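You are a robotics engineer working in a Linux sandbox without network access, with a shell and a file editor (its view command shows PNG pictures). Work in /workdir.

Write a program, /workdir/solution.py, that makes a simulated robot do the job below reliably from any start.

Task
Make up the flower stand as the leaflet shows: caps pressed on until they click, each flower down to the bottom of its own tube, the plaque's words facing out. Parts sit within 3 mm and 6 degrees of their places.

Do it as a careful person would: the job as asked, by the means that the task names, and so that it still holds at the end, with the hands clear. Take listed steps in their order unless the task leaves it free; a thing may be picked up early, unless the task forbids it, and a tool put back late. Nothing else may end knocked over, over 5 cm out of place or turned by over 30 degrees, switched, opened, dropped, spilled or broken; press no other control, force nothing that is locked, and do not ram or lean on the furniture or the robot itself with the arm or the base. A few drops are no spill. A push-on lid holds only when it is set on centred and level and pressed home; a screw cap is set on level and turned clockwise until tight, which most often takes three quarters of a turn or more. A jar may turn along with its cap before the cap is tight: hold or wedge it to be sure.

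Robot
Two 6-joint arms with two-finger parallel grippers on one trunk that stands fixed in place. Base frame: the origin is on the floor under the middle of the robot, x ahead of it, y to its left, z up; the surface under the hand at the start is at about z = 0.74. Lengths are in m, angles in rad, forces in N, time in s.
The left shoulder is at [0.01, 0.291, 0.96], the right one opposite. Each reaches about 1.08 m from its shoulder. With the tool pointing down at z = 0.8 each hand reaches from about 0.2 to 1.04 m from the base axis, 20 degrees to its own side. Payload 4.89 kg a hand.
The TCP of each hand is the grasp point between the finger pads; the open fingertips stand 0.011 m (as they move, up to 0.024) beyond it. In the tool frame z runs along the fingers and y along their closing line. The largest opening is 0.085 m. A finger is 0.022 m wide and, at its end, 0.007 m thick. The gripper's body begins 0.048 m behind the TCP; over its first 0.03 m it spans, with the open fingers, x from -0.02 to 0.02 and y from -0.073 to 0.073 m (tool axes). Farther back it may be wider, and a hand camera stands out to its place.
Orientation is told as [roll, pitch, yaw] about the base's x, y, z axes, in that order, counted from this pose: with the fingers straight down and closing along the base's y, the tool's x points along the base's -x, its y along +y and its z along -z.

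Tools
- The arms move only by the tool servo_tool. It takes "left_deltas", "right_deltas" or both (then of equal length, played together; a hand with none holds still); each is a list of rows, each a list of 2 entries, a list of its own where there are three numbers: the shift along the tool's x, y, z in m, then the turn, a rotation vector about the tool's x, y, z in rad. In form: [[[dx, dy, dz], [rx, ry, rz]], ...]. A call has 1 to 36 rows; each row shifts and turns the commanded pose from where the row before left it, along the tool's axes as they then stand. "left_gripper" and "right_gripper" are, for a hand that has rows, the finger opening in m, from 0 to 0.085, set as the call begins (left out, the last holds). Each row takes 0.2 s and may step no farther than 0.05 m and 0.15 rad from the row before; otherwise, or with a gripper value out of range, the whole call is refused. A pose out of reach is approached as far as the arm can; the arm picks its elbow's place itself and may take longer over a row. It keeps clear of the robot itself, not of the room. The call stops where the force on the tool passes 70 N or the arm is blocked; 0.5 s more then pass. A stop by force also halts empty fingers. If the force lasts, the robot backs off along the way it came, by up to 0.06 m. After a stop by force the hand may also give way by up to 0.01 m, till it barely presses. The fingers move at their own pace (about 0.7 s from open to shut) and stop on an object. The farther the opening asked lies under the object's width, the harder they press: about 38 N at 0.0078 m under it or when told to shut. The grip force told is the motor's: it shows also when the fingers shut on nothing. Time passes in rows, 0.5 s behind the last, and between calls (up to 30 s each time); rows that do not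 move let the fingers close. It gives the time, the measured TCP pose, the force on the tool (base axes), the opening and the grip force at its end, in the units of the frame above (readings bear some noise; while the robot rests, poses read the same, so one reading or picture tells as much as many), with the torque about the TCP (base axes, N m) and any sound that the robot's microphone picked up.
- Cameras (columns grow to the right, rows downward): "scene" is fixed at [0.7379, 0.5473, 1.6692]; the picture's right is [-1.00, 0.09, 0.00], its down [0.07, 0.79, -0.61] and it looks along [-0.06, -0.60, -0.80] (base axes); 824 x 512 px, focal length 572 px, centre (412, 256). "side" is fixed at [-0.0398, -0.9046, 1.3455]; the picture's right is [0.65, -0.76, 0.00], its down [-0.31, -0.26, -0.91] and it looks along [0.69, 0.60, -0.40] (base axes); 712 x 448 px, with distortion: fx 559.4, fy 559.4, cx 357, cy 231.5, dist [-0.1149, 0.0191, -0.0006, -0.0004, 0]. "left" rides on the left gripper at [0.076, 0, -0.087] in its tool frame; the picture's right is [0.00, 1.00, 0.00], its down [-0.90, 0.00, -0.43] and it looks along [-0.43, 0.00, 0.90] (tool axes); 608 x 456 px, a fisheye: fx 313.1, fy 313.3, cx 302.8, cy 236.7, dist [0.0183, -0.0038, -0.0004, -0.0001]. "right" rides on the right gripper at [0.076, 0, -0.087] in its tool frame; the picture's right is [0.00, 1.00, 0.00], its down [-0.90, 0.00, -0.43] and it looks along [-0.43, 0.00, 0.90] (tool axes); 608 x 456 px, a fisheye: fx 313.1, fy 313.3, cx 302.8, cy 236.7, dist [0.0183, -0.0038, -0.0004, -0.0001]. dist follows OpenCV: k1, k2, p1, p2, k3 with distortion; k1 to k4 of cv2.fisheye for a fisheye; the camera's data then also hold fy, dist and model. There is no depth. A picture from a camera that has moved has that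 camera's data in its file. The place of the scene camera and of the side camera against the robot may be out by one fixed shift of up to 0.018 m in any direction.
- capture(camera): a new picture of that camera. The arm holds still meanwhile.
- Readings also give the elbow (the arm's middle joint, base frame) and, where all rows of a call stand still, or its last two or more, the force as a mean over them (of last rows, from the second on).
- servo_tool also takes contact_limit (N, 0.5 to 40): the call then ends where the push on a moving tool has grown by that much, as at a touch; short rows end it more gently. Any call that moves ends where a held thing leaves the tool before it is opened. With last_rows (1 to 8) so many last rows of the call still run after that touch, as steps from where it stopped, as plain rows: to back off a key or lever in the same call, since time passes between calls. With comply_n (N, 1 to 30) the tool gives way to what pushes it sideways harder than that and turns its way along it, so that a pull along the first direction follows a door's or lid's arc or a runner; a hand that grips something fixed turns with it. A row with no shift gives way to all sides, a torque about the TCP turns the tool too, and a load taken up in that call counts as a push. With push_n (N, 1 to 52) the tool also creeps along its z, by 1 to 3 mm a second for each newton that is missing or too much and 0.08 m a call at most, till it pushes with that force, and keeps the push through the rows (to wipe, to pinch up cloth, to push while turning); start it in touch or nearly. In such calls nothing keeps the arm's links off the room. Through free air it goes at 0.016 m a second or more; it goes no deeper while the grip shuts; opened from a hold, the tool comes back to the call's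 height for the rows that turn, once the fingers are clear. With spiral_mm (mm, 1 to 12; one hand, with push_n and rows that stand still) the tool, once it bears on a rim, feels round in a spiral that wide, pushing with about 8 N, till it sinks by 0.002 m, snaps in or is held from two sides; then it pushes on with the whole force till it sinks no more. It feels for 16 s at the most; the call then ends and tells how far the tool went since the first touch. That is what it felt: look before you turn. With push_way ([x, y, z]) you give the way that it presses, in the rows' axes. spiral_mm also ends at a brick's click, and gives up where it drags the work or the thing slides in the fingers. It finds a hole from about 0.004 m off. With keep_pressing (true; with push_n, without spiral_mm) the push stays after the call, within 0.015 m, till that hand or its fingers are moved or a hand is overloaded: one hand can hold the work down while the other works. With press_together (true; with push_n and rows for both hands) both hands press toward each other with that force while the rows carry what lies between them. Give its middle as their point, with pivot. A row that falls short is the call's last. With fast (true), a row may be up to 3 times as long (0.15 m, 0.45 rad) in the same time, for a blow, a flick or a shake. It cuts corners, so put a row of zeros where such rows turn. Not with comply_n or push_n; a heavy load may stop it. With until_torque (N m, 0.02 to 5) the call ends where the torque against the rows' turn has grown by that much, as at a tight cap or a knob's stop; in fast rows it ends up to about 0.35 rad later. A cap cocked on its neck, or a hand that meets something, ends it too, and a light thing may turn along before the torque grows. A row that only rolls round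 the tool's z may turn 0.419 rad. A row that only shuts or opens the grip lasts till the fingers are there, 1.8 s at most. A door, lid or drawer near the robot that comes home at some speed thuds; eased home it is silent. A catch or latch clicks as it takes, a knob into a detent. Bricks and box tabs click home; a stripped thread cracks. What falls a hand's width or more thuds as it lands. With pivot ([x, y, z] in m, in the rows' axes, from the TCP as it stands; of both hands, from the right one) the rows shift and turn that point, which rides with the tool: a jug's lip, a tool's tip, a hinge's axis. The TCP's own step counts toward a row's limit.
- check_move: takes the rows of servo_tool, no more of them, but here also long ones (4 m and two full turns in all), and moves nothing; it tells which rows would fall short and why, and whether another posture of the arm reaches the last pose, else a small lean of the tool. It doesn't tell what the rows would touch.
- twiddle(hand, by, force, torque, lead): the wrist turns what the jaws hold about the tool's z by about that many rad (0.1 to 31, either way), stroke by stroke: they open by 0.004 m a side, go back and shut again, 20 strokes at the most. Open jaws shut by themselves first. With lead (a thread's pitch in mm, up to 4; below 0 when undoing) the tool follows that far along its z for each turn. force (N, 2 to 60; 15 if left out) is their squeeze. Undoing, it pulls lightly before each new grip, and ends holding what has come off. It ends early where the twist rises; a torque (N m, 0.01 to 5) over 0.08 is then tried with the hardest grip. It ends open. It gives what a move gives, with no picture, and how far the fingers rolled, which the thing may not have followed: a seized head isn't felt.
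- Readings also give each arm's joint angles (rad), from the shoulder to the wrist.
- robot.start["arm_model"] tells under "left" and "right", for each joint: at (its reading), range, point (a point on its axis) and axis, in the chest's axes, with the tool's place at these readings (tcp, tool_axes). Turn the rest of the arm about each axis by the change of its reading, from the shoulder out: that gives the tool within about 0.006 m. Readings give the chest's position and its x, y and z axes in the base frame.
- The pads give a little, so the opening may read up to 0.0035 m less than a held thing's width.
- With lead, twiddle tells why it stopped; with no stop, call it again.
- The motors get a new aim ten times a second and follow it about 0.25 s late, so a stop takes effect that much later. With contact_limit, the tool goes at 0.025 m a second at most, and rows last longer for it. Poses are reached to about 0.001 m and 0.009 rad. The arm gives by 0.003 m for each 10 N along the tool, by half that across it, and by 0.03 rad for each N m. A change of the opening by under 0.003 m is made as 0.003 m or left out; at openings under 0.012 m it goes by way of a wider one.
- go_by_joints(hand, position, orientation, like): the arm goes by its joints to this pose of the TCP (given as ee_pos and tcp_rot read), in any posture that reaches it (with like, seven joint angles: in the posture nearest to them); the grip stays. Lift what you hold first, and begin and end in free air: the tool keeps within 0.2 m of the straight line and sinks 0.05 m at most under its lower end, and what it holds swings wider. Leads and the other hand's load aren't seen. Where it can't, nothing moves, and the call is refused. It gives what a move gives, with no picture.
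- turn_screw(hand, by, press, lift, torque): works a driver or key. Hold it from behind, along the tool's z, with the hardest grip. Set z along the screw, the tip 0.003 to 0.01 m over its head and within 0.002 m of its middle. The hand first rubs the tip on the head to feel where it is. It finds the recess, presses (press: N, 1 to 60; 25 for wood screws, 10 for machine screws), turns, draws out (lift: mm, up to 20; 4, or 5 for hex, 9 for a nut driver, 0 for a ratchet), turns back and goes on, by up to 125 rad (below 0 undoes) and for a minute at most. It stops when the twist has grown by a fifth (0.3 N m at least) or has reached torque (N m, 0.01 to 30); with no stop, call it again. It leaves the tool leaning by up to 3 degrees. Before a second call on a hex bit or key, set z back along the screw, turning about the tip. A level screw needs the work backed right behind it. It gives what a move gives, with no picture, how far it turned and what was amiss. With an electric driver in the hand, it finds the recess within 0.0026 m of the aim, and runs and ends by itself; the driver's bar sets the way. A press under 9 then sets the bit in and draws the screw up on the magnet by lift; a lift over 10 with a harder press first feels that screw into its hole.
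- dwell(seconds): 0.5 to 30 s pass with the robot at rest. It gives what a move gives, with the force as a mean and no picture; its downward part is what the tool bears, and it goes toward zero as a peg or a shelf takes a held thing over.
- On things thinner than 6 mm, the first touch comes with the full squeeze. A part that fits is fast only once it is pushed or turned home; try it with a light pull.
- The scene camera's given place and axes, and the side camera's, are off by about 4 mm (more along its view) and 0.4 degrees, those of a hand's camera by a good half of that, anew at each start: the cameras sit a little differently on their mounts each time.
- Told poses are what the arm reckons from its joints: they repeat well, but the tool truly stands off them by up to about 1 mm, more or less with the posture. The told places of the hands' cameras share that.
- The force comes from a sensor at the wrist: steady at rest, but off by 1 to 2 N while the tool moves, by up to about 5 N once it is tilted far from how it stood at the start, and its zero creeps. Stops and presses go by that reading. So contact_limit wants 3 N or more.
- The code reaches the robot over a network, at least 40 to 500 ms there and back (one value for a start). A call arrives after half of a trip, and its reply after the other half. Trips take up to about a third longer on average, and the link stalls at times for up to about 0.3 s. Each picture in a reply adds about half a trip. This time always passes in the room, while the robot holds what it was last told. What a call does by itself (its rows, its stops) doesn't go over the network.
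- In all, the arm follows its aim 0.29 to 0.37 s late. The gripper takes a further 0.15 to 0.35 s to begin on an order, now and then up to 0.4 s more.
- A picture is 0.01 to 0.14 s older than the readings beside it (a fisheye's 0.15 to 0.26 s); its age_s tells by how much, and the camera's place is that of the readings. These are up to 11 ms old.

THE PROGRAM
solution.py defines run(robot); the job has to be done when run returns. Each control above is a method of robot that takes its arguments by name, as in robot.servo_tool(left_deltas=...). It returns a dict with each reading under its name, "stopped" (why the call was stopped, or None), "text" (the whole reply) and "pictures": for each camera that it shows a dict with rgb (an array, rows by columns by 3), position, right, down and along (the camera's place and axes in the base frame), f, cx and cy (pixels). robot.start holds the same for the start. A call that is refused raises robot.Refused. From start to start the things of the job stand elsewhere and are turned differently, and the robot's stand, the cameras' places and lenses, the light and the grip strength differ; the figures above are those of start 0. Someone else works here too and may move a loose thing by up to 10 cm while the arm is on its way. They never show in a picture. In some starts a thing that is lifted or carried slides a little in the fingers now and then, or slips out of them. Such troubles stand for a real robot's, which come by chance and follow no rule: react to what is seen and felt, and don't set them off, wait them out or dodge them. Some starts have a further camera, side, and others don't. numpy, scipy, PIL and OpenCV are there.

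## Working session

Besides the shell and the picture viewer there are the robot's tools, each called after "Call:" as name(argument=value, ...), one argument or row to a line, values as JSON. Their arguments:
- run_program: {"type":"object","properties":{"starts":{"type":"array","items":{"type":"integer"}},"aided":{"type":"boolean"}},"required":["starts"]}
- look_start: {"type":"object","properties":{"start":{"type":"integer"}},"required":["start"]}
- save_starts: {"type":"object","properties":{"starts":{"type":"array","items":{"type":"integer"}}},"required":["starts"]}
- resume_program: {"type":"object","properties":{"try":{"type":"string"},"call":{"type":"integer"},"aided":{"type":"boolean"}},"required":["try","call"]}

Start 0 reads:
time: 0.0
left_ee_pos: [0.554, 0.0855, 1.051]
left_tcp_rot: [0.0, 0.0, 0.002]
left_force: [0.0, 0.0, 0.0]
left_moment: [0.0, 0.0, 0.0]
left_gripper_width: 0.0853
left_gripper_force: 0.0
left_joint angles: [0.368, 0.232, 0.0, 1.545, 1.778, 1.571, 0.37]
left_elbow: [0.1491, 0.3782, 1.374]
right_ee_pos: [0.4775, -0.36, 1.0544]
right_tcp_rot: [0.0, -0.002, 0.0]
right_force: [0.0, 0.0, 0.0]
right_moment: [0.0, 0.0, 0.0]
right_gripper_width: 0.0853
right_gripper_force: 0.1
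right_joint angles: [-0.182, -0.199, 0.0, 1.977, 1.778, 1.569, -0.18]
right_elbow: [-0.0209, -0.3981, 1.3768]
chest position: [0.0002, -0.0001, 0.96]
chest axes: [[1.0, 0.0004, 0.0], [-0.0004, 1.0, 0.0], [0.0, 0.0, 1.0]]
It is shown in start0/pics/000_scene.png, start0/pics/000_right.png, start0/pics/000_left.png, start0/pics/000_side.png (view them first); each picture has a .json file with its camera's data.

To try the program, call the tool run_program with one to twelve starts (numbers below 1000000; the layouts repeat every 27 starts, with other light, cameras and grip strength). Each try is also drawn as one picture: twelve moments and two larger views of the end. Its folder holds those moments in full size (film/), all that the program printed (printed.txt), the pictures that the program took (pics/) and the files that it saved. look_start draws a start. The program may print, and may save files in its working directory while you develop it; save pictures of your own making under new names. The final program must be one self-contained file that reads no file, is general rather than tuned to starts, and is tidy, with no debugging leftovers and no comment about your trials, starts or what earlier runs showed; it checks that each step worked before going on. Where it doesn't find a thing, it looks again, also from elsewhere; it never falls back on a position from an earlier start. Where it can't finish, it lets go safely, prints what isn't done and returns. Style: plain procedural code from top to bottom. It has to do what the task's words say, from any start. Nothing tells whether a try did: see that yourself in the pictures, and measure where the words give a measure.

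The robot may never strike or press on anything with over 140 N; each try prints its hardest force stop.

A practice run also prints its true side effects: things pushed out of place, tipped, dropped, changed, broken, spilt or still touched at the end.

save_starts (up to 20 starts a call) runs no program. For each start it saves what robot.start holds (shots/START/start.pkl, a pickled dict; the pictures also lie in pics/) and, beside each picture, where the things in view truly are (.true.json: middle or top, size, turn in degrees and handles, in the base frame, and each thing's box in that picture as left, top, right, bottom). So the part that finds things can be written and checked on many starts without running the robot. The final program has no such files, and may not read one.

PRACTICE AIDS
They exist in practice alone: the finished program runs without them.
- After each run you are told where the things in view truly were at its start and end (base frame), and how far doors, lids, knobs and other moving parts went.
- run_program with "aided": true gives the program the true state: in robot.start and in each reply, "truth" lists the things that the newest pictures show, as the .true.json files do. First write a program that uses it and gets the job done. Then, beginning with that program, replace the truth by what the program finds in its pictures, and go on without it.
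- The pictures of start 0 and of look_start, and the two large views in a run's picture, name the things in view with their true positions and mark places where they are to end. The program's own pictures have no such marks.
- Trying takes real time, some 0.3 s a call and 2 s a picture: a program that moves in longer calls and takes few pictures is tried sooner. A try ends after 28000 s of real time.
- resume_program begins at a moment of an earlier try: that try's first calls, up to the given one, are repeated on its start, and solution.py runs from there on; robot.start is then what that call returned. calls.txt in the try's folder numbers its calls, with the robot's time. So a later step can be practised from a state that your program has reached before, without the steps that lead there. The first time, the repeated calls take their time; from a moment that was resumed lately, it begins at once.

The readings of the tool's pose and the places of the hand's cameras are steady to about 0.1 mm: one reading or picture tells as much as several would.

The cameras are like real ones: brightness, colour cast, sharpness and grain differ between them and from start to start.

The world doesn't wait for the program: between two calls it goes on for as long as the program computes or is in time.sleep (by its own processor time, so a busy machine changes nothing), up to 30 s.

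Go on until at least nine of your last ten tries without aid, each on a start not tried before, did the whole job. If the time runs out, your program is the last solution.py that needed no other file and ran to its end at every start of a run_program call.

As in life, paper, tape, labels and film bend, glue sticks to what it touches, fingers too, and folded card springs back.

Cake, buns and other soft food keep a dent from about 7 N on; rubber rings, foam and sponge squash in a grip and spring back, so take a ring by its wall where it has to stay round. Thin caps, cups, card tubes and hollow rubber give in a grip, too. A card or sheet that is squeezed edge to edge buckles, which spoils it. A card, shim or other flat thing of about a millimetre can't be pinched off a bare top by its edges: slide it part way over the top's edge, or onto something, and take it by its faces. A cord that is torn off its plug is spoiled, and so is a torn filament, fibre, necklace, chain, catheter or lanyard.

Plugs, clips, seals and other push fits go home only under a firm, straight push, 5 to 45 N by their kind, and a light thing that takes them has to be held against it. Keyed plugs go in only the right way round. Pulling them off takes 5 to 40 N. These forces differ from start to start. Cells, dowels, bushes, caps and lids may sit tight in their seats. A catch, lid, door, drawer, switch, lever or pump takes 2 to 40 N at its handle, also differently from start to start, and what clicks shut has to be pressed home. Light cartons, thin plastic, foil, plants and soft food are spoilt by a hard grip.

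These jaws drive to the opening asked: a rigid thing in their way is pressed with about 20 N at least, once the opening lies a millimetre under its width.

```bash
cd /workdir; ls -laR . | head -50; cat start0/pics/*.json; nproc; free -g; python3 -c "import cv2, numpy, scipy; print(cv2.__version__, numpy.__version__, scipy.__version__)"
```

```text
.:
total 16
drwxr-xr-x  4 agent agent 4096 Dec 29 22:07 .
drwxr-xr-x 22 root  root  4096 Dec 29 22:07 ..
drwxr-xr-x  2 agent agent 4096 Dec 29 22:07 pics
drwxr-xr-x  3 agent agent 4096 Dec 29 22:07 start0

./pics:
total 8
drwxr-xr-x 2 agent agent 4096 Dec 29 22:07 .
drwxr-xr-x 4 agent agent 4096 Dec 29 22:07 ..

./start0:
total 12
drwxr-xr-x 3 agent agent 4096 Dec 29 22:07 .
drwxr-xr-x 4 agent agent 4096 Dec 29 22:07 ..
drwxr-xr-x 2 agent agent 4096 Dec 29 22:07 pics

./start0/pics:
total 1688
drwxr-xr-x 2 agent agent   4096 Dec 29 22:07 .
drwxr-xr-x 3 agent agent   4096 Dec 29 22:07 ..
-rw-r--r-- 1 agent agent    274 Jan  1  1970 000_left.json
-rw-r--r-- 1 agent agent 363019 Jan  1  1970 000_left.png
-rw-r--r-- 1 agent agent    275 Jan  1  1970 000_right.json
-rw-r--r-- 1 agent agent 333528 Jan  1  1970 000_right.png
-rw-r--r-- 1 agent agent    196 Jan  1  1970 000_scene.json
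-rw-r--r-- 1 agent agent 559430 Jan  1  1970 000_scene.png
-rw-r--r-- 1 agent agent    279 Jan  1  1970 000_side.json
-rw-r--r-- 1 agent agent 439915 Jan  1  1970 000_side.png
{"position": [0.4781, 0.0862, 1.1385], "right": [0.0001, 1.0, -0.0007], "down": [0.9032, 0.0002, 0.4293], "along": [0.4293, -0.0006, -0.9032], "f": 313.1, "cx": 302.8, "cy": 236.7, "fy": 313.3, "dist": [0.0183, -0.0038, -0.0004, -0.0001], "model": "fisheye", "age_s": 0.241}{"position": [0.4017, -0.3607, 1.1417], "right": [0.0013, 1.0, 0.0004], "down": [0.9025, -0.0014, 0.4307], "along": [0.4307, -0.0002, -0.9025], "f": 313.1, "cx": 302.8, "cy": 236.7, "fy": 313.3, "dist": [0.0183, -0.0038, -0.0004, -0.0001], "model": "fisheye", "age_s": 0.218}{"position": [0.7379, 0.5473, 1.6692], "right": [-0.9956, 0.0935, 0.0], "down": [0.0744, 0.7925, -0.6053], "along": [-0.0566, -0.6027, -0.796], "f": 572.1, "cx": 412.0, "cy": 256.0, "age_s": 0.05}{"position": [-0.0398, -0.9046, 1.3455], "right": [0.6523, -0.7579, 0.0], "down": [-0.3069, -0.2641, -0.9144], "along": [0.693, 0.5965, -0.4049], "f": 559.4, "cx": 357.0, "cy": 231.5, "fy": 559.4, "dist": [-0.1149, 0.0191, -0.0006, -0.0004, 0], "model": "radial", "age_s": 0.032}2
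               total        used        free      shared  buff/cache   available
Mem:               3           0           3           0           0           3
Swap:              0           0           0
4.12.0 2.3.5 1.16.1
```

View /workdir/start0/pics/000_scene.png

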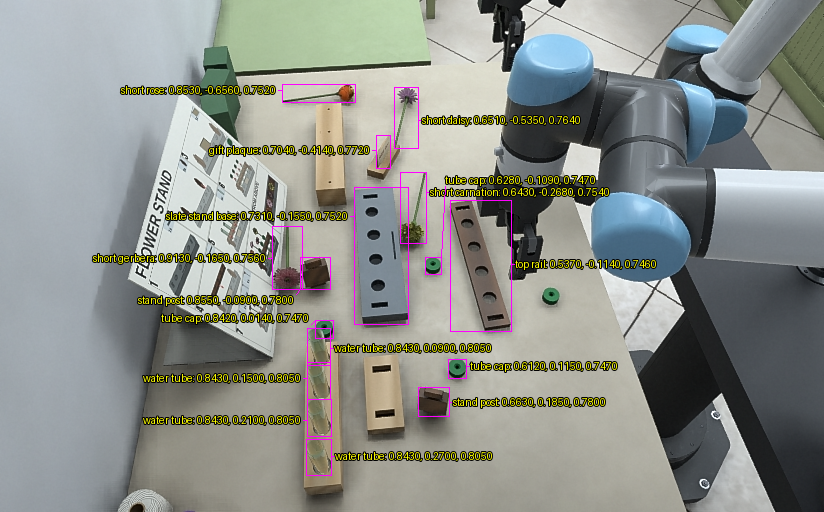

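View /workdir/start0/pics/000_right.png

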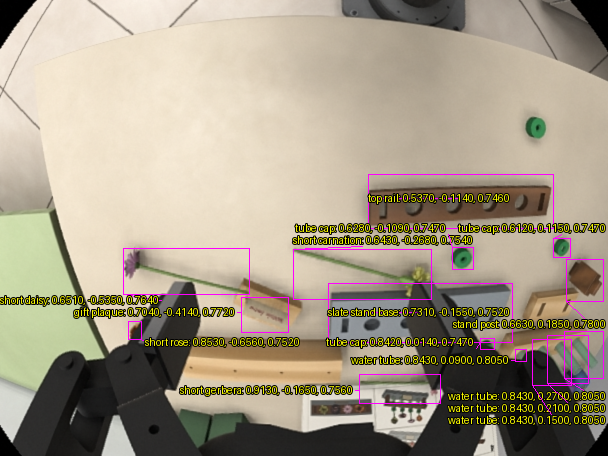

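View /workdir/start0/pics/000_left.png

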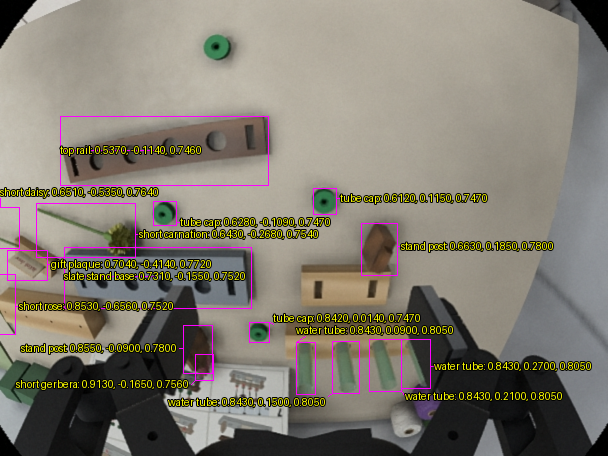

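View /workdir/start0/pics/000_side.png

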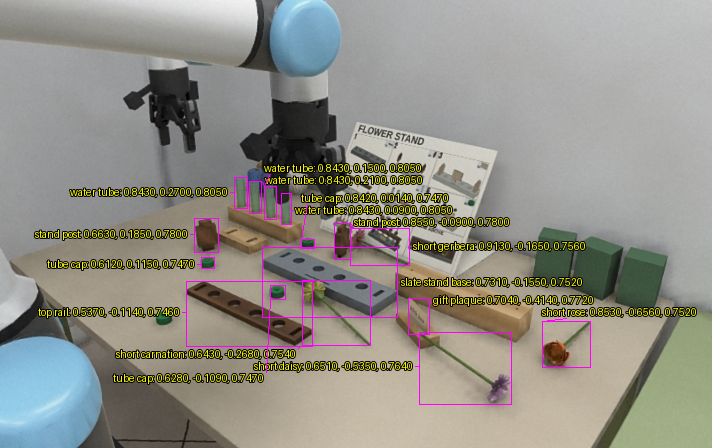

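Call:
save_starts(
  starts=[0,1,2,3,4,5,6,7,8,9,10,11,12,13,14,15,16,17,18,19],
)

```text
shots/0: start.pkl, pics/000_scene.true.json, pics/000_right.true.json, pics/000_left.true.json, pics/000_side.true.json
shots/1: start.pkl, pics/000_scene.true.json, pics/000_right.true.json, pics/000_left.true.json, pics/000_side.true.json
shots/2: start.pkl, pics/000_scene.true.json, pics/000_right.true.json, pics/000_left.true.json, pics/000_side.true.json
shots/3: start.pkl, pics/000_scene.true.json, pics/000_right.true.json, pics/000_left.true.json, pics/000_side.true.json
shots/4: start.pkl, pics/000_scene.true.json, pics/000_right.true.json, pics/000_left.true.json, pics/000_side.true.json
shots/5: start.pkl, pics/000_scene.true.json, pics/000_right.true.json, pics/000_left.true.json, pics/000_side.true.json
shots/6: start.pkl, pics/000_scene.true.json, pics/000_right.true.json, pics/000_left.true.json, pics/000_side.true.json
shots/7: start.pkl, pics/000_scene.true.json, pics/000_right.true.json, pics/000_left.true.json, pics/000_side.true.json
shots/8: start.pkl, pics/000_scene.true.json, pics/000_right.true.json, pics/000_left.true.json, pics/000_side.true.json
shots/9: start.pkl, pics/000_scene.true.json, pics/000_right.true.json, pics/000_left.true.json, pics/000_side.true.json
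shots/10: start.pkl, pics/000_scene.true.json, pics/000_right.true.json, pics/000_left.true.json, pics/000_side.true.json
shots/11: start.pkl, pics/000_scene.true.json, pics/000_right.true.json, pics/000_left.true.json, pics/000_side.true.json
shots/12: start.pkl, pics/000_scene.true.json, pics/000_right.true.json, pics/000_left.true.json, pics/000_side.true.json
shots/13: start.pkl, pics/000_scene.true.json, pics/000_right.true.json, pics/000_left.true.json, pics/000_side.true.json
shots/14: start.pkl, pics/000_scene.true.json, pics/000_right.true.json, pics/000_left.true.json, pics/000_side.true.json
shots/15: start.pkl, pics/000_scene.true.json, pics/000_right.true.json, pics/000_left.true.json, pics/000_side.true.json
shots/16: start.pkl, pics/000_scene.true.json, pics/000_right.true.json, pics/000_left.true.json, pics/000_side.true.json
shots/17: start.pkl, pics/000_scene.true.json, pics/000_right.true.json, pics/000_left.true.json, pics/000_side.true.json
shots/18: start.pkl, pics/000_scene.true.json, pics/000_right.true.json, pics/000_left.true.json, pics/000_side.true.json
shots/19: start.pkl, pics/000_scene.true.json, pics/000_right.true.json, pics/000_left.true.json, pics/000_side.true.json
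```

Call:
save_starts(
  starts=[20,21,22,23,24,25,26,27,28,29],
)

```text
shots/20: start.pkl, pics/000_scene.true.json, pics/000_right.true.json, pics/000_left.true.json, pics/000_side.true.json
shots/21: start.pkl, pics/000_scene.true.json, pics/000_right.true.json, pics/000_left.true.json, pics/000_side.true.json
shots/22: start.pkl, pics/000_scene.true.json, pics/000_right.true.json, pics/000_left.true.json, pics/000_side.true.json
shots/23: start.pkl, pics/000_scene.true.json, pics/000_right.true.json, pics/000_left.true.json, pics/000_side.true.json
shots/24: start.pkl, pics/000_scene.true.json, pics/000_right.true.json, pics/000_left.true.json, pics/000_side.true.json
shots/25: start.pkl, pics/000_scene.true.json, pics/000_right.true.json, pics/000_left.true.json, pics/000_side.true.json
shots/26: start.pkl, pics/000_scene.true.json, pics/000_right.true.json, pics/000_left.true.json, pics/000_side.true.json
shots/27: start.pkl, pics/000_scene.true.json, pics/000_right.true.json, pics/000_left.true.json, pics/000_side.true.json
shots/28: start.pkl, pics/000_scene.true.json, pics/000_right.true.json, pics/000_left.true.json, pics/000_side.true.json
shots/29: start.pkl, pics/000_scene.true.json, pics/000_right.true.json, pics/000_left.true.json, pics/000_side.true.json
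```

```bash
cd /workdir; ls shots/0 shots/0/pics; cat shots/0/pics/000_scene.true.json; echo; python3 -c "
import pickle
d=pickle.load(open('shots/0/start.pkl','rb'))
for k,v in d.items():
    if k=='pictures':
        for c,p in v.items(): print(c,{a:(b.shape if hasattr(b,'shape') else b) for a,b in p.items()})
    else: print(k,v)
"
```

```text
shots/0:
pics
start.pkl

shots/0/pics:
000_left.json
000_left.png
000_left.true.json
000_right.json
000_right.png
000_right.true.json
000_scene.json
000_scene.png
000_scene.true.json
000_side.json
000_side.png
000_side.true.json
{"time_s": 0.0, "things": [{"name": "slate stand base", "centre": [0.731, -0.155, 0.752], "size": [0.32, 0.084, 0.024], "yaw": -90.0, "tilt": 0, "foot_top_z": [0.74, 0.764], "box": [354, 187, 408, 324]}, {"name": "stand post", "centre": [0.855, -0.09, 0.78], "size": [0.018, 0.048, 0.081], "yaw": -75.0, "tilt": 0, "foot_top_z": [0.74, 0.821], "box": [300, 257, 330, 289]}, {"name": "stand post", "centre": [0.663, 0.185, 0.78], "size": [0.018, 0.048, 0.081], "yaw": -109.0, "tilt": 0, "foot_top_z": [0.74, 0.821], "box": [418, 387, 449, 416]}, {"name": "top rail", "centre": [0.537, -0.114, 0.746], "size": [0.31, 0.048, 0.012], "yaw": -86.0, "tilt": 0, "foot_top_z": [0.74, 0.752], "box": [450, 200, 511, 331]}, {"name": "water tube", "centre": [0.843, 0.27, 0.805], "size": [0.025, 0.025, 0.115], "yaw": -90.0, "tilt": 0, "foot_top_z": [0.748, 0.863], "box": [306, 439, 331, 475]}, {"name": "short rose", "centre": [0.853, -0.656, 0.752], "size": [0.047, 0.045, 0.184], "yaw": -93.0, "tilt": 83, "foot_top_z": [0.715, 0.79], "box": [282, 84, 355, 102]}, {"name": "water tube", "centre": [0.843, 0.21, 0.805], "size": [0.025, 0.025, 0.115], "yaw": -90.0, "tilt": 0, "foot_top_z": [0.748, 0.863], "box": [307, 399, 331,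 436]}, {"name": "short daisy", "centre": [0.651, -0.535, 0.764], "size": [0.054, 0.05, 0.196], "yaw": -14.0, "tilt": 90, "foot_top_z": [0.733, 0.794], "box": [394, 87, 418, 148]}, {"name": "water tube", "centre": [0.843, 0.15, 0.805], "size": [0.025, 0.025, 0.115], "yaw": -90.0, "tilt": 0, "foot_top_z": [0.748, 0.863], "box": [307, 362, 330, 399]}, {"name": "short gerbera", "centre": [0.913, -0.165, 0.756], "size": [0.055, 0.055, 0.159], "yaw": -172.0, "tilt": 81, "foot_top_z": [0.706, 0.805], "box": [272, 226, 302, 289]}, {"name": "water tube", "centre": [0.843, 0.09, 0.805], "size": [0.025, 0.025, 0.115], "yaw": -90.0, "tilt": 0, "foot_top_z": [0.748, 0.863], "box": [307, 328, 330, 365]}, {"name": "short carnation", "centre": [0.643, -0.268, 0.754], "size": [0.051, 0.051, 0.219], "yaw": 172.0, "tilt": 84, "foot_top_z": [0.706, 0.802], "box": [400, 172, 426, 243]}, {"name": "gift plaque", "centre": [0.704, -0.414, 0.772], "size": [0.07, 0.003, 0.052], "yaw": -117.0, "tilt": 0, "foot_top_z": [0.746, 0.798], "box": [376, 135, 390, 168]}, {"name": "tube cap", "centre": [0.612, 0.115, 0.747], "size": [0.032, 0.03, 0.014], "yaw": 71.0, "tilt": 0, "foot_top_z": [0.74, 0.754], "box": [448, 359, 466, 378]}, {"name": "tube cap", "centre": [0.628, -0.109, 0.747], "size": [0.032, 0.03, 0.014], "yaw": 3.0, "tilt": 0, "foot_top_z": [0.74, 0.754], "box": [425, 257, 441, 274]}, {"name": "tube cap", "centre": [0.842, 0.014, 0.747], "size": [0.032, 0.03, 0.014], "yaw": 0.0, "tilt": 0, "foot_top_z": [0.74, 0.754], "box": [315, 320, 333, 338]}]}
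stopped None
text time: 0.0
left_ee_pos: [0.554, 0.0855, 1.051]
left_tcp_rot: [0.0, 0.0, 0.002]
left_force: [0.0, 0.0, 0.0]
left_moment: [0.0, 0.0, 0.0]
left_gripper_width: 0.0853
left_gripper_force: 0.0
left_joint angles: [0.368, 0.232, 0.0, 1.545, 1.778, 1.571, 0.37]
left_elbow: [0.1491, 0.3782, 1.374]
right_ee_pos: [0.4775, -0.36, 1.0544]
right_tcp_rot: [0.0, -0.002, 0.0]
right_force: [0.0, 0.0, 0.0]
right_moment: [0.0, 0.0, 0.0]
right_gripper_width: 0.0853
right_gripper_force: 0.1
right_joint angles: [-0.182, -0.199, 0.0, 1.977, 1.778, 1.569, -0.18]
right_elbow: [-0.0209, -0.3981, 1.3768]
chest position: [0.0002, -0.0001, 0.96]
chest axes: [[1.0, 0.0004, 0.0], [-0.0004, 1.0, 0.0], [0.0, 0.0, 1.0]]
time 0.0
left_ee_pos [0.554, 0.0855, 1.051]
left_tcp_rot [0.0, 0.0, 0.002]
left_force [0.0, 0.0, 0.0]
left_moment [0.0, 0.0, 0.0]
left_gripper_width 0.0853
left_gripper_force 0.0
left_joint angles [0.368, 0.232, 0.0, 1.545, 1.778, 1.571, 0.37]
left_elbow [0.1491, 0.3782, 1.374]
right_ee_pos [0.4775, -0.36, 1.0544]
right_tcp_rot [0.0, -0.002, 0.0]
right_force [0.0, 0.0, 0.0]
right_moment [0.0, 0.0, 0.0]
right_gripper_width 0.0853
right_gripper_force 0.1
right_joint angles [-0.182, -0.199, 0.0, 1.977, 1.778, 1.569, -0.18]
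right_elbow [-0.0209, -0.3981, 1.3768]
chest position [0.0002, -0.0001, 0.96]
chest axes [[1.0, 0.0004, 0.0], [-0.0004, 1.0, 0.0], [0.0, 0.0, 1.0]]
scene {'position': (3,), 'right': (3,), 'down': (3,), 'along': (3,), 'f': 572.1, 'cx': 412.0, 'cy': 256.0, 'age_s': 0.05, 'rgb': (512, 824, 3)}
right {'position': (3,), 'right': (3,), 'down': (3,), 'along': (3,), 'f': 313.1, 'cx': 302.8, 'cy': 236.7, 'fy': 313.3, 'dist': (4,), 'model': 'fisheye', 'age_s': 0.218, 'rgb': (456, 608, 3)}
left {'position': (3,), 'right': (3,), 'down': (3,), 'along': (3,), 'f': 313.1, 'cx': 302.8, 'cy': 236.7, 'fy': 313.3, 'dist': (4,), 'model': 'fisheye', 'age_s': 0.241, 'rgb': (456, 608, 3)}
side {'position': (3,), 'right': (3,), 'down': (3,), 'along': (3,), 'f': 559.4, 'cx': 357.0, 'cy': 231.5, 'fy': 559.4, 'dist': (5,), 'model': 'radial', 'age_s': 0.032, 'rgb': (448, 712, 3)}
arm_model {'left': {'at': [0.36879, 0.23213, 0.0, 1.54549, 1.77779, 1.57062, 0.36949], 'range': [[-2.96706, 2.96706], [-1.65806, 1.95477], [0.0, 0.0], [0.03491, 2.86234], [-1.15192, 4.76475], [-2.96706, 2.96706], [-3.05433, 3.05433]], 'point': [[0.06, 0.42, 0.0], [0.0102, 0.2913, 0.0], [0.0102, 0.2913, 0.0], [0.1487, 0.3782, 0.4136], [0.5065, 0.2399, 0.3331], [0.4607, 0.1214, 0.3331], [0.554, 0.0853, 0.2331]], 'axis': [[0.0, 0.0, -1.0], [0.3606, 0.9327, 0.0], [0.0, 0.0, 0.0], [0.3606, 0.9327, 0.0], [-0.3606, -0.9327, 0.0], [0.9327, -0.3606, 0.0001], [0.0, 0.0003, 1.0]], 'slides': [False, False, False, False, False, False, False], 'tcp': [0.554, 0.0853, 0.091], 'tool_axes': [[-1.0, -0.0006, 0.0], [-0.0006, 1.0, -0.0003], [0.0, -0.0003, -1.0]]}, 'right': {'at': [-0.18117, -0.19967, 0.0, 1.97676, 1.77849, 1.56975, -0.18012], 'range': [[-2.96706, 2.96706], [-1.65806, 1.95477], [0.0, 0.0], [0.03491, 2.86234], [-1.15192, 4.76475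], [-2.96706, 2.96706], [-3.05433, 3.05433]], 'point': [[0.06, -0.42, 0.0], [0.0849, -0.2843, 0.0], [0.0849, -0.2843, 0.0], [-0.0216, -0.3979, 0.4166], [0.3558, -0.467, 0.3362], [0.3786, -0.3421, 0.3362], [0.4772, -0.3601, 0.2364]], 'axis': [[0.0, 0.0, 1.0], [0.1801, 0.9836, 0.0], [0.0, 0.0, 0.0], [0.1801, 0.9836, 0.0], [-0.1801, -0.9836, 0.0], [-0.9836, 0.1801, -0.0013], [0.0015, 0.0007, -1.0]], 'slides': [False, False, False, False, False, False, False], 'tcp': [0.4774, -0.36, 0.0943], 'tool_axes': [[-1.0, 0.0009, -0.0015], [0.0009, 1.0, 0.0007], [0.0015, 0.0007, -1.0]]}}
```

Call:
look_start(
  start=1,
)

```text
time: 0.0
left_ee_pos: [0.6166, 0.1348, 1.0853]
left_tcp_rot: [0.0, -0.004, 0.0]
left_force: [0.0, 0.0, 0.0]
left_moment: [0.0, 0.0, 0.0]
left_gripper_width: 0.0851
left_gripper_force: 0.0
left_joint angles: [0.258, 0.286, 0.0, 1.388, 1.679, 1.571, 0.258]
left_elbow: [0.1741, 0.3829, 1.3679]
right_ee_pos: [0.5541, -0.3059, 1.0147]
right_tcp_rot: [0.0, 0.002, 0.0]
right_force: [0.0, 0.0, 0.0]
right_moment: [0.0, 0.0, 0.0]
right_gripper_width: 0.0851
right_gripper_force: 0.1
right_joint angles: [-0.04, 0.044, 0.0, 1.859, 1.901, 1.571, -0.04]
right_elbow: [0.0791, -0.4139, 1.3849]
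chest position: [-0.0, -0.0001, 0.96]
chest axes: [[1.0, 0.0004, 0.0], [-0.0004, 1.0, 0.0], [0.0, 0.0, 1.0]]
pictures: runs/003_start1/pics/000_scene.png, runs/003_start1/pics/000_right.png, runs/003_start1/pics/000_left.png, runs/003_start1/pics/000_side.png
```

```bash
cd /workdir; python3 -c "
import pickle,cv2,numpy as np
for grp in range(3):
    ims=[]
    for s in range(grp*9,grp*9+9):
        d=pickle.load(open(f'shots/{s}/start.pkl','rb'))
        im=d['scene']['rgb'][:,:,::-1].copy()
        print(s,im.shape,[k for k in d if k in('side',)],d['scene']['position'],d['left']['rgb'].shape,d['left']['f'], d['left'].get('model'),d['left_ee_pos'],d['right_ee_pos'])
        im=cv2.resize(im,(660,410))
        cv2.putText(im,str(s),(5,25),0,1,(0,0,255),2)
        ims.append(im)
    cv2.imwrite(f'pics/ov{grp}.png',np.vstack([np.hstack(ims[i*3:i*3+3]) for i in range(3)]))
"
```

```text
Traceback (most recent call last):
  File "<string>", line 7, in <module>
    im=d['scene']['rgb'][:,:,::-1].copy()
       ~^^^^^^^^^
KeyError: 'scene'
```

View /workdir/runs/003_start1/pics/000_scene.png

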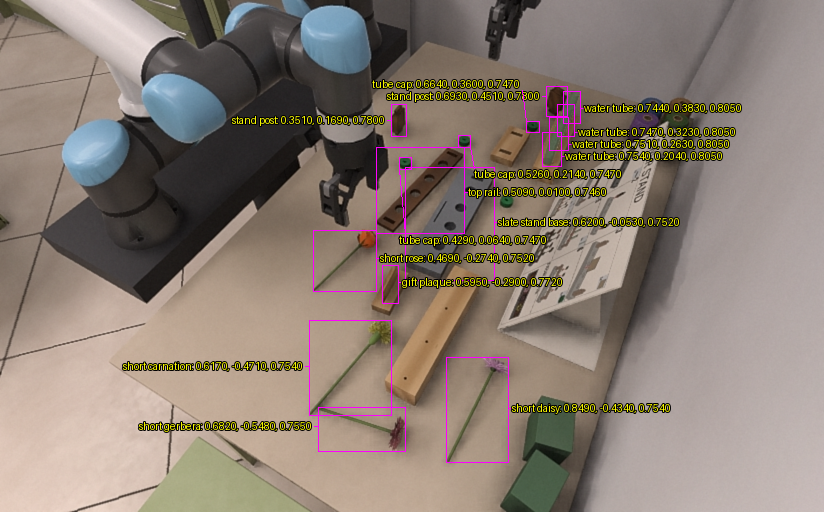

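View /workdir/pics/ov0.png

```text
The path /workdir/pics/ov0.png does not exist. Please provide a valid path.
```

```bash
cd /workdir; python3 -c "
import pickle,cv2,numpy as np
for grp in range(3):
    ims=[]
    for s in range(grp*9,grp*9+9):
        d=pickle.load(open(f'shots/{s}/start.pkl','rb'))
        P=d['pictures']
        im=P['scene']['rgb'][:,:,::-1].copy()
        print(s,im.shape,[k for k in P if k in('side',)],P['scene']['position'],P['left']['rgb'].shape,P['left']['f'], P['left'].get('model'),d['left_ee_pos'],d['right_ee_pos'],d['chest position'])
        im=cv2.resize(im,(660,410))
        cv2.putText(im,str(s),(5,25),0,1,(0,0,255),2)
        ims.append(im)
    cv2.imwrite(f'pics/ov{grp}.png',np.vstack([np.hstack(ims[i*3:i*3+3]) for i in range(3)]))
"
```

```text
0 (512, 824, 3) ['side'] [0.7379 0.5473 1.6692] (456, 608, 3) 313.1 fisheye [0.554, 0.0855, 1.051] [0.4775, -0.36, 1.0544] [0.0002, -0.0001, 0.96]
1 (512, 824, 3) ['side'] [ 0.8904 -0.7415  1.6014] (456, 608, 3) 313.1 fisheye [0.6166, 0.1348, 1.0853] [0.5541, -0.3059, 1.0147] [-0.0, -0.0001, 0.96]
2 (512, 824, 3) ['side'] [0.1041 0.5688 1.8074] (456, 608, 3) 313.1 fisheye [0.3745, 0.6308, 1.0167] [0.5898, -0.261, 1.071] [0.0001, -0.0002, 0.9598]
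3 (512, 824, 3) ['side'] [0.9044 1.0204 2.2167] (456, 608, 3) 313.1 fisheye [0.6096, 0.1336, 1.0583] [0.6464, -0.384, 1.0099] [-0.0002, 0.0001, 0.9601]
4 (512, 824, 3) ['side'] [0.1153 0.6346 2.0973] (456, 608, 3) 313.1 fisheye [0.4061, 0.6085, 1.0367] [0.596, -0.2621, 1.0737] [-0.0002, -0.0, 0.9599]
5 (512, 824, 3) ['side'] [ 0.4148 -0.8538  1.4997] (456, 608, 3) 313.1 fisheye [0.53, 0.1827, 1.0666] [0.5143, -0.2231, 1.0399] [0.0, 0.0001, 0.9601]
6 (512, 824, 3) ['side'] [ 0.8317 -1.197   1.8185] (456, 608, 3) 313.1 fisheye [0.6101, 0.1571, 1.0651] [0.5164, -0.3834, 1.0692] [0.0, -0.0001, 0.9599]
7 (512, 824, 3) ['side'] [ 0.7745 -0.8137  1.5232] (456, 608, 3) 313.1 fisheye [0.6392, 0.3893, 0.9968] [0.6969, -0.2638, 1.0283] [0.0, -0.0001, 0.9601]
8 (512, 824, 3) ['side'] [0.3008 1.0382 1.5683] (456, 608, 3) 313.1 fisheye [0.6188, 0.1457, 1.0534] [0.6954, -0.4014, 1.0061] [0.0, -0.0001, 0.96]
9 (512, 824, 3) ['side'] [0.8678 0.5467 1.5964] (456, 608, 3) 313.1 fisheye [0.6179, 0.1492, 0.9985] [0.6251, -0.3122, 1.0721] [-0.0001, 0.0001, 0.9599]
10 (512, 824, 3) ['side'] [ 0.4183 -0.9532  1.5666] (456, 608, 3) 313.1 fisheye [0.547, 0.122, 1.0985] [0.5111, -0.2297, 1.065] [0.0001, -0.0001, 0.9602]
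11 (512, 824, 3) ['side'] [0.9398 0.8793 1.5165] (456, 608, 3) 313.1 fisheye [0.6705, 0.2862, 1.0061] [0.6917, -0.2541, 1.0341] [-0.0, -0.0001, 0.9599]
12 (512, 824, 3) ['side'] [0.915  0.4322 1.7376] (456, 608, 3) 313.1 fisheye [0.5245, 0.1973, 1.0842] [0.6557, -0.2648, 1.0805] [0.0001, -0.0001, 0.9601]
13 (512, 824, 3) ['side'] [-0.0682 -0.6586  1.4252] (456, 608, 3) 313.1 fisheye [0.697, 0.358, 1.0014] [0.5724, -0.1882, 1.0309] [-0.0, -0.0001, 0.9599]
14 (512, 824, 3) ['side'] [0.8385 0.8289 1.8495] (456, 608, 3) 313.1 fisheye [0.5975, 0.2222, 1.0597] [0.5668, -0.2673, 1.0249] [0.0, 0.0, 0.9599]
15 (512, 824, 3) ['side'] [0.9196 0.427  1.7912] (456, 608, 3) 313.1 fisheye [0.525, 0.1977, 1.0517] [0.5703, -0.2021, 1.0533] [-0.0001, -0.0001, 0.9598]
16 (512, 824, 3) ['side'] [0.8696 0.517  1.7448] (456, 608, 3) 313.1 fisheye [0.5655, 0.2559, 1.0808] [0.6537, -0.1784, 1.0387] [-0.0001, 0.0001, 0.9599]
17 (512, 824, 3) ['side'] [-0.0583 -0.8275  1.5214] (456, 608, 3) 313.1 fisheye [0.5528, 0.0918, 1.0692] [0.639, -0.4331, 1.1186] [0.0001, 0.0, 0.9599]
18 (512, 824, 3) ['side'] [ 0.8941 -0.7289  1.6591] (456, 608, 3) 313.1 fisheye [0.6808, 0.2946, 1.012] [0.546, -0.127, 0.994] [-0.0001, -0.0, 0.96]
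19 (512, 824, 3) ['side'] [ 0.3172 -1.0053  1.4526] (456, 608, 3) 313.1 fisheye [0.5246, 0.198, 1.0852] [0.5854, -0.3863, 1.0553] [0.0001, 0.0, 0.96]
20 (512, 824, 3) ['side'] [0.3286 0.5688 1.808 ] (456, 608, 3) 313.1 fisheye [0.3999, 0.6015, 1.0412] [0.6095, -0.2665, 1.083] [0.0, -0.0, 0.9597]
21 (512, 824, 3) ['side'] [ 0.8797 -0.9194  1.587 ] (456, 608, 3) 313.1 fisheye [0.661, 0.1356, 0.9999] [0.5406, -0.3863, 1.0242] [-0.0001, 0.0, 0.9599]
22 (512, 824, 3) ['side'] [0.0879 1.0083 1.6229] (456, 608, 3) 313.1 fisheye [0.5819, 0.1842, 1.0487] [0.5555, -0.2702, 1.0029] [0.0001, 0.0, 0.96]
23 (512, 824, 3) ['side'] [1.0589 0.7004 1.6758] (456, 608, 3) 313.1 fisheye [0.6452, 0.4052, 0.9815] [0.663, -0.2578, 0.994] [-0.0, -0.0001, 0.9599]
24 (512, 824, 3) ['side'] [0.469  0.9345 1.5148] (456, 608, 3) 313.1 fisheye [0.3992, 0.6061, 1.0802] [0.6072, -0.3161, 1.0054] [0.0001, -0.0001, 0.9601]
25 (512, 824, 3) ['side'] [ 0.8017 -0.897   1.859 ] (456, 608, 3) 313.1 fisheye [0.6561, 0.2909, 1.0028] [0.5348, -0.1673, 0.9896] [0.0, 0.0001, 0.9601]
26 (512, 824, 3) ['side'] [-0.2121 -0.8997  1.5535] (456, 608, 3) 313.1 fisheye [0.619, 0.2718, 1.0584] [0.5398, -0.1534, 1.0355] [0.0001, -0.0, 0.9602]
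```

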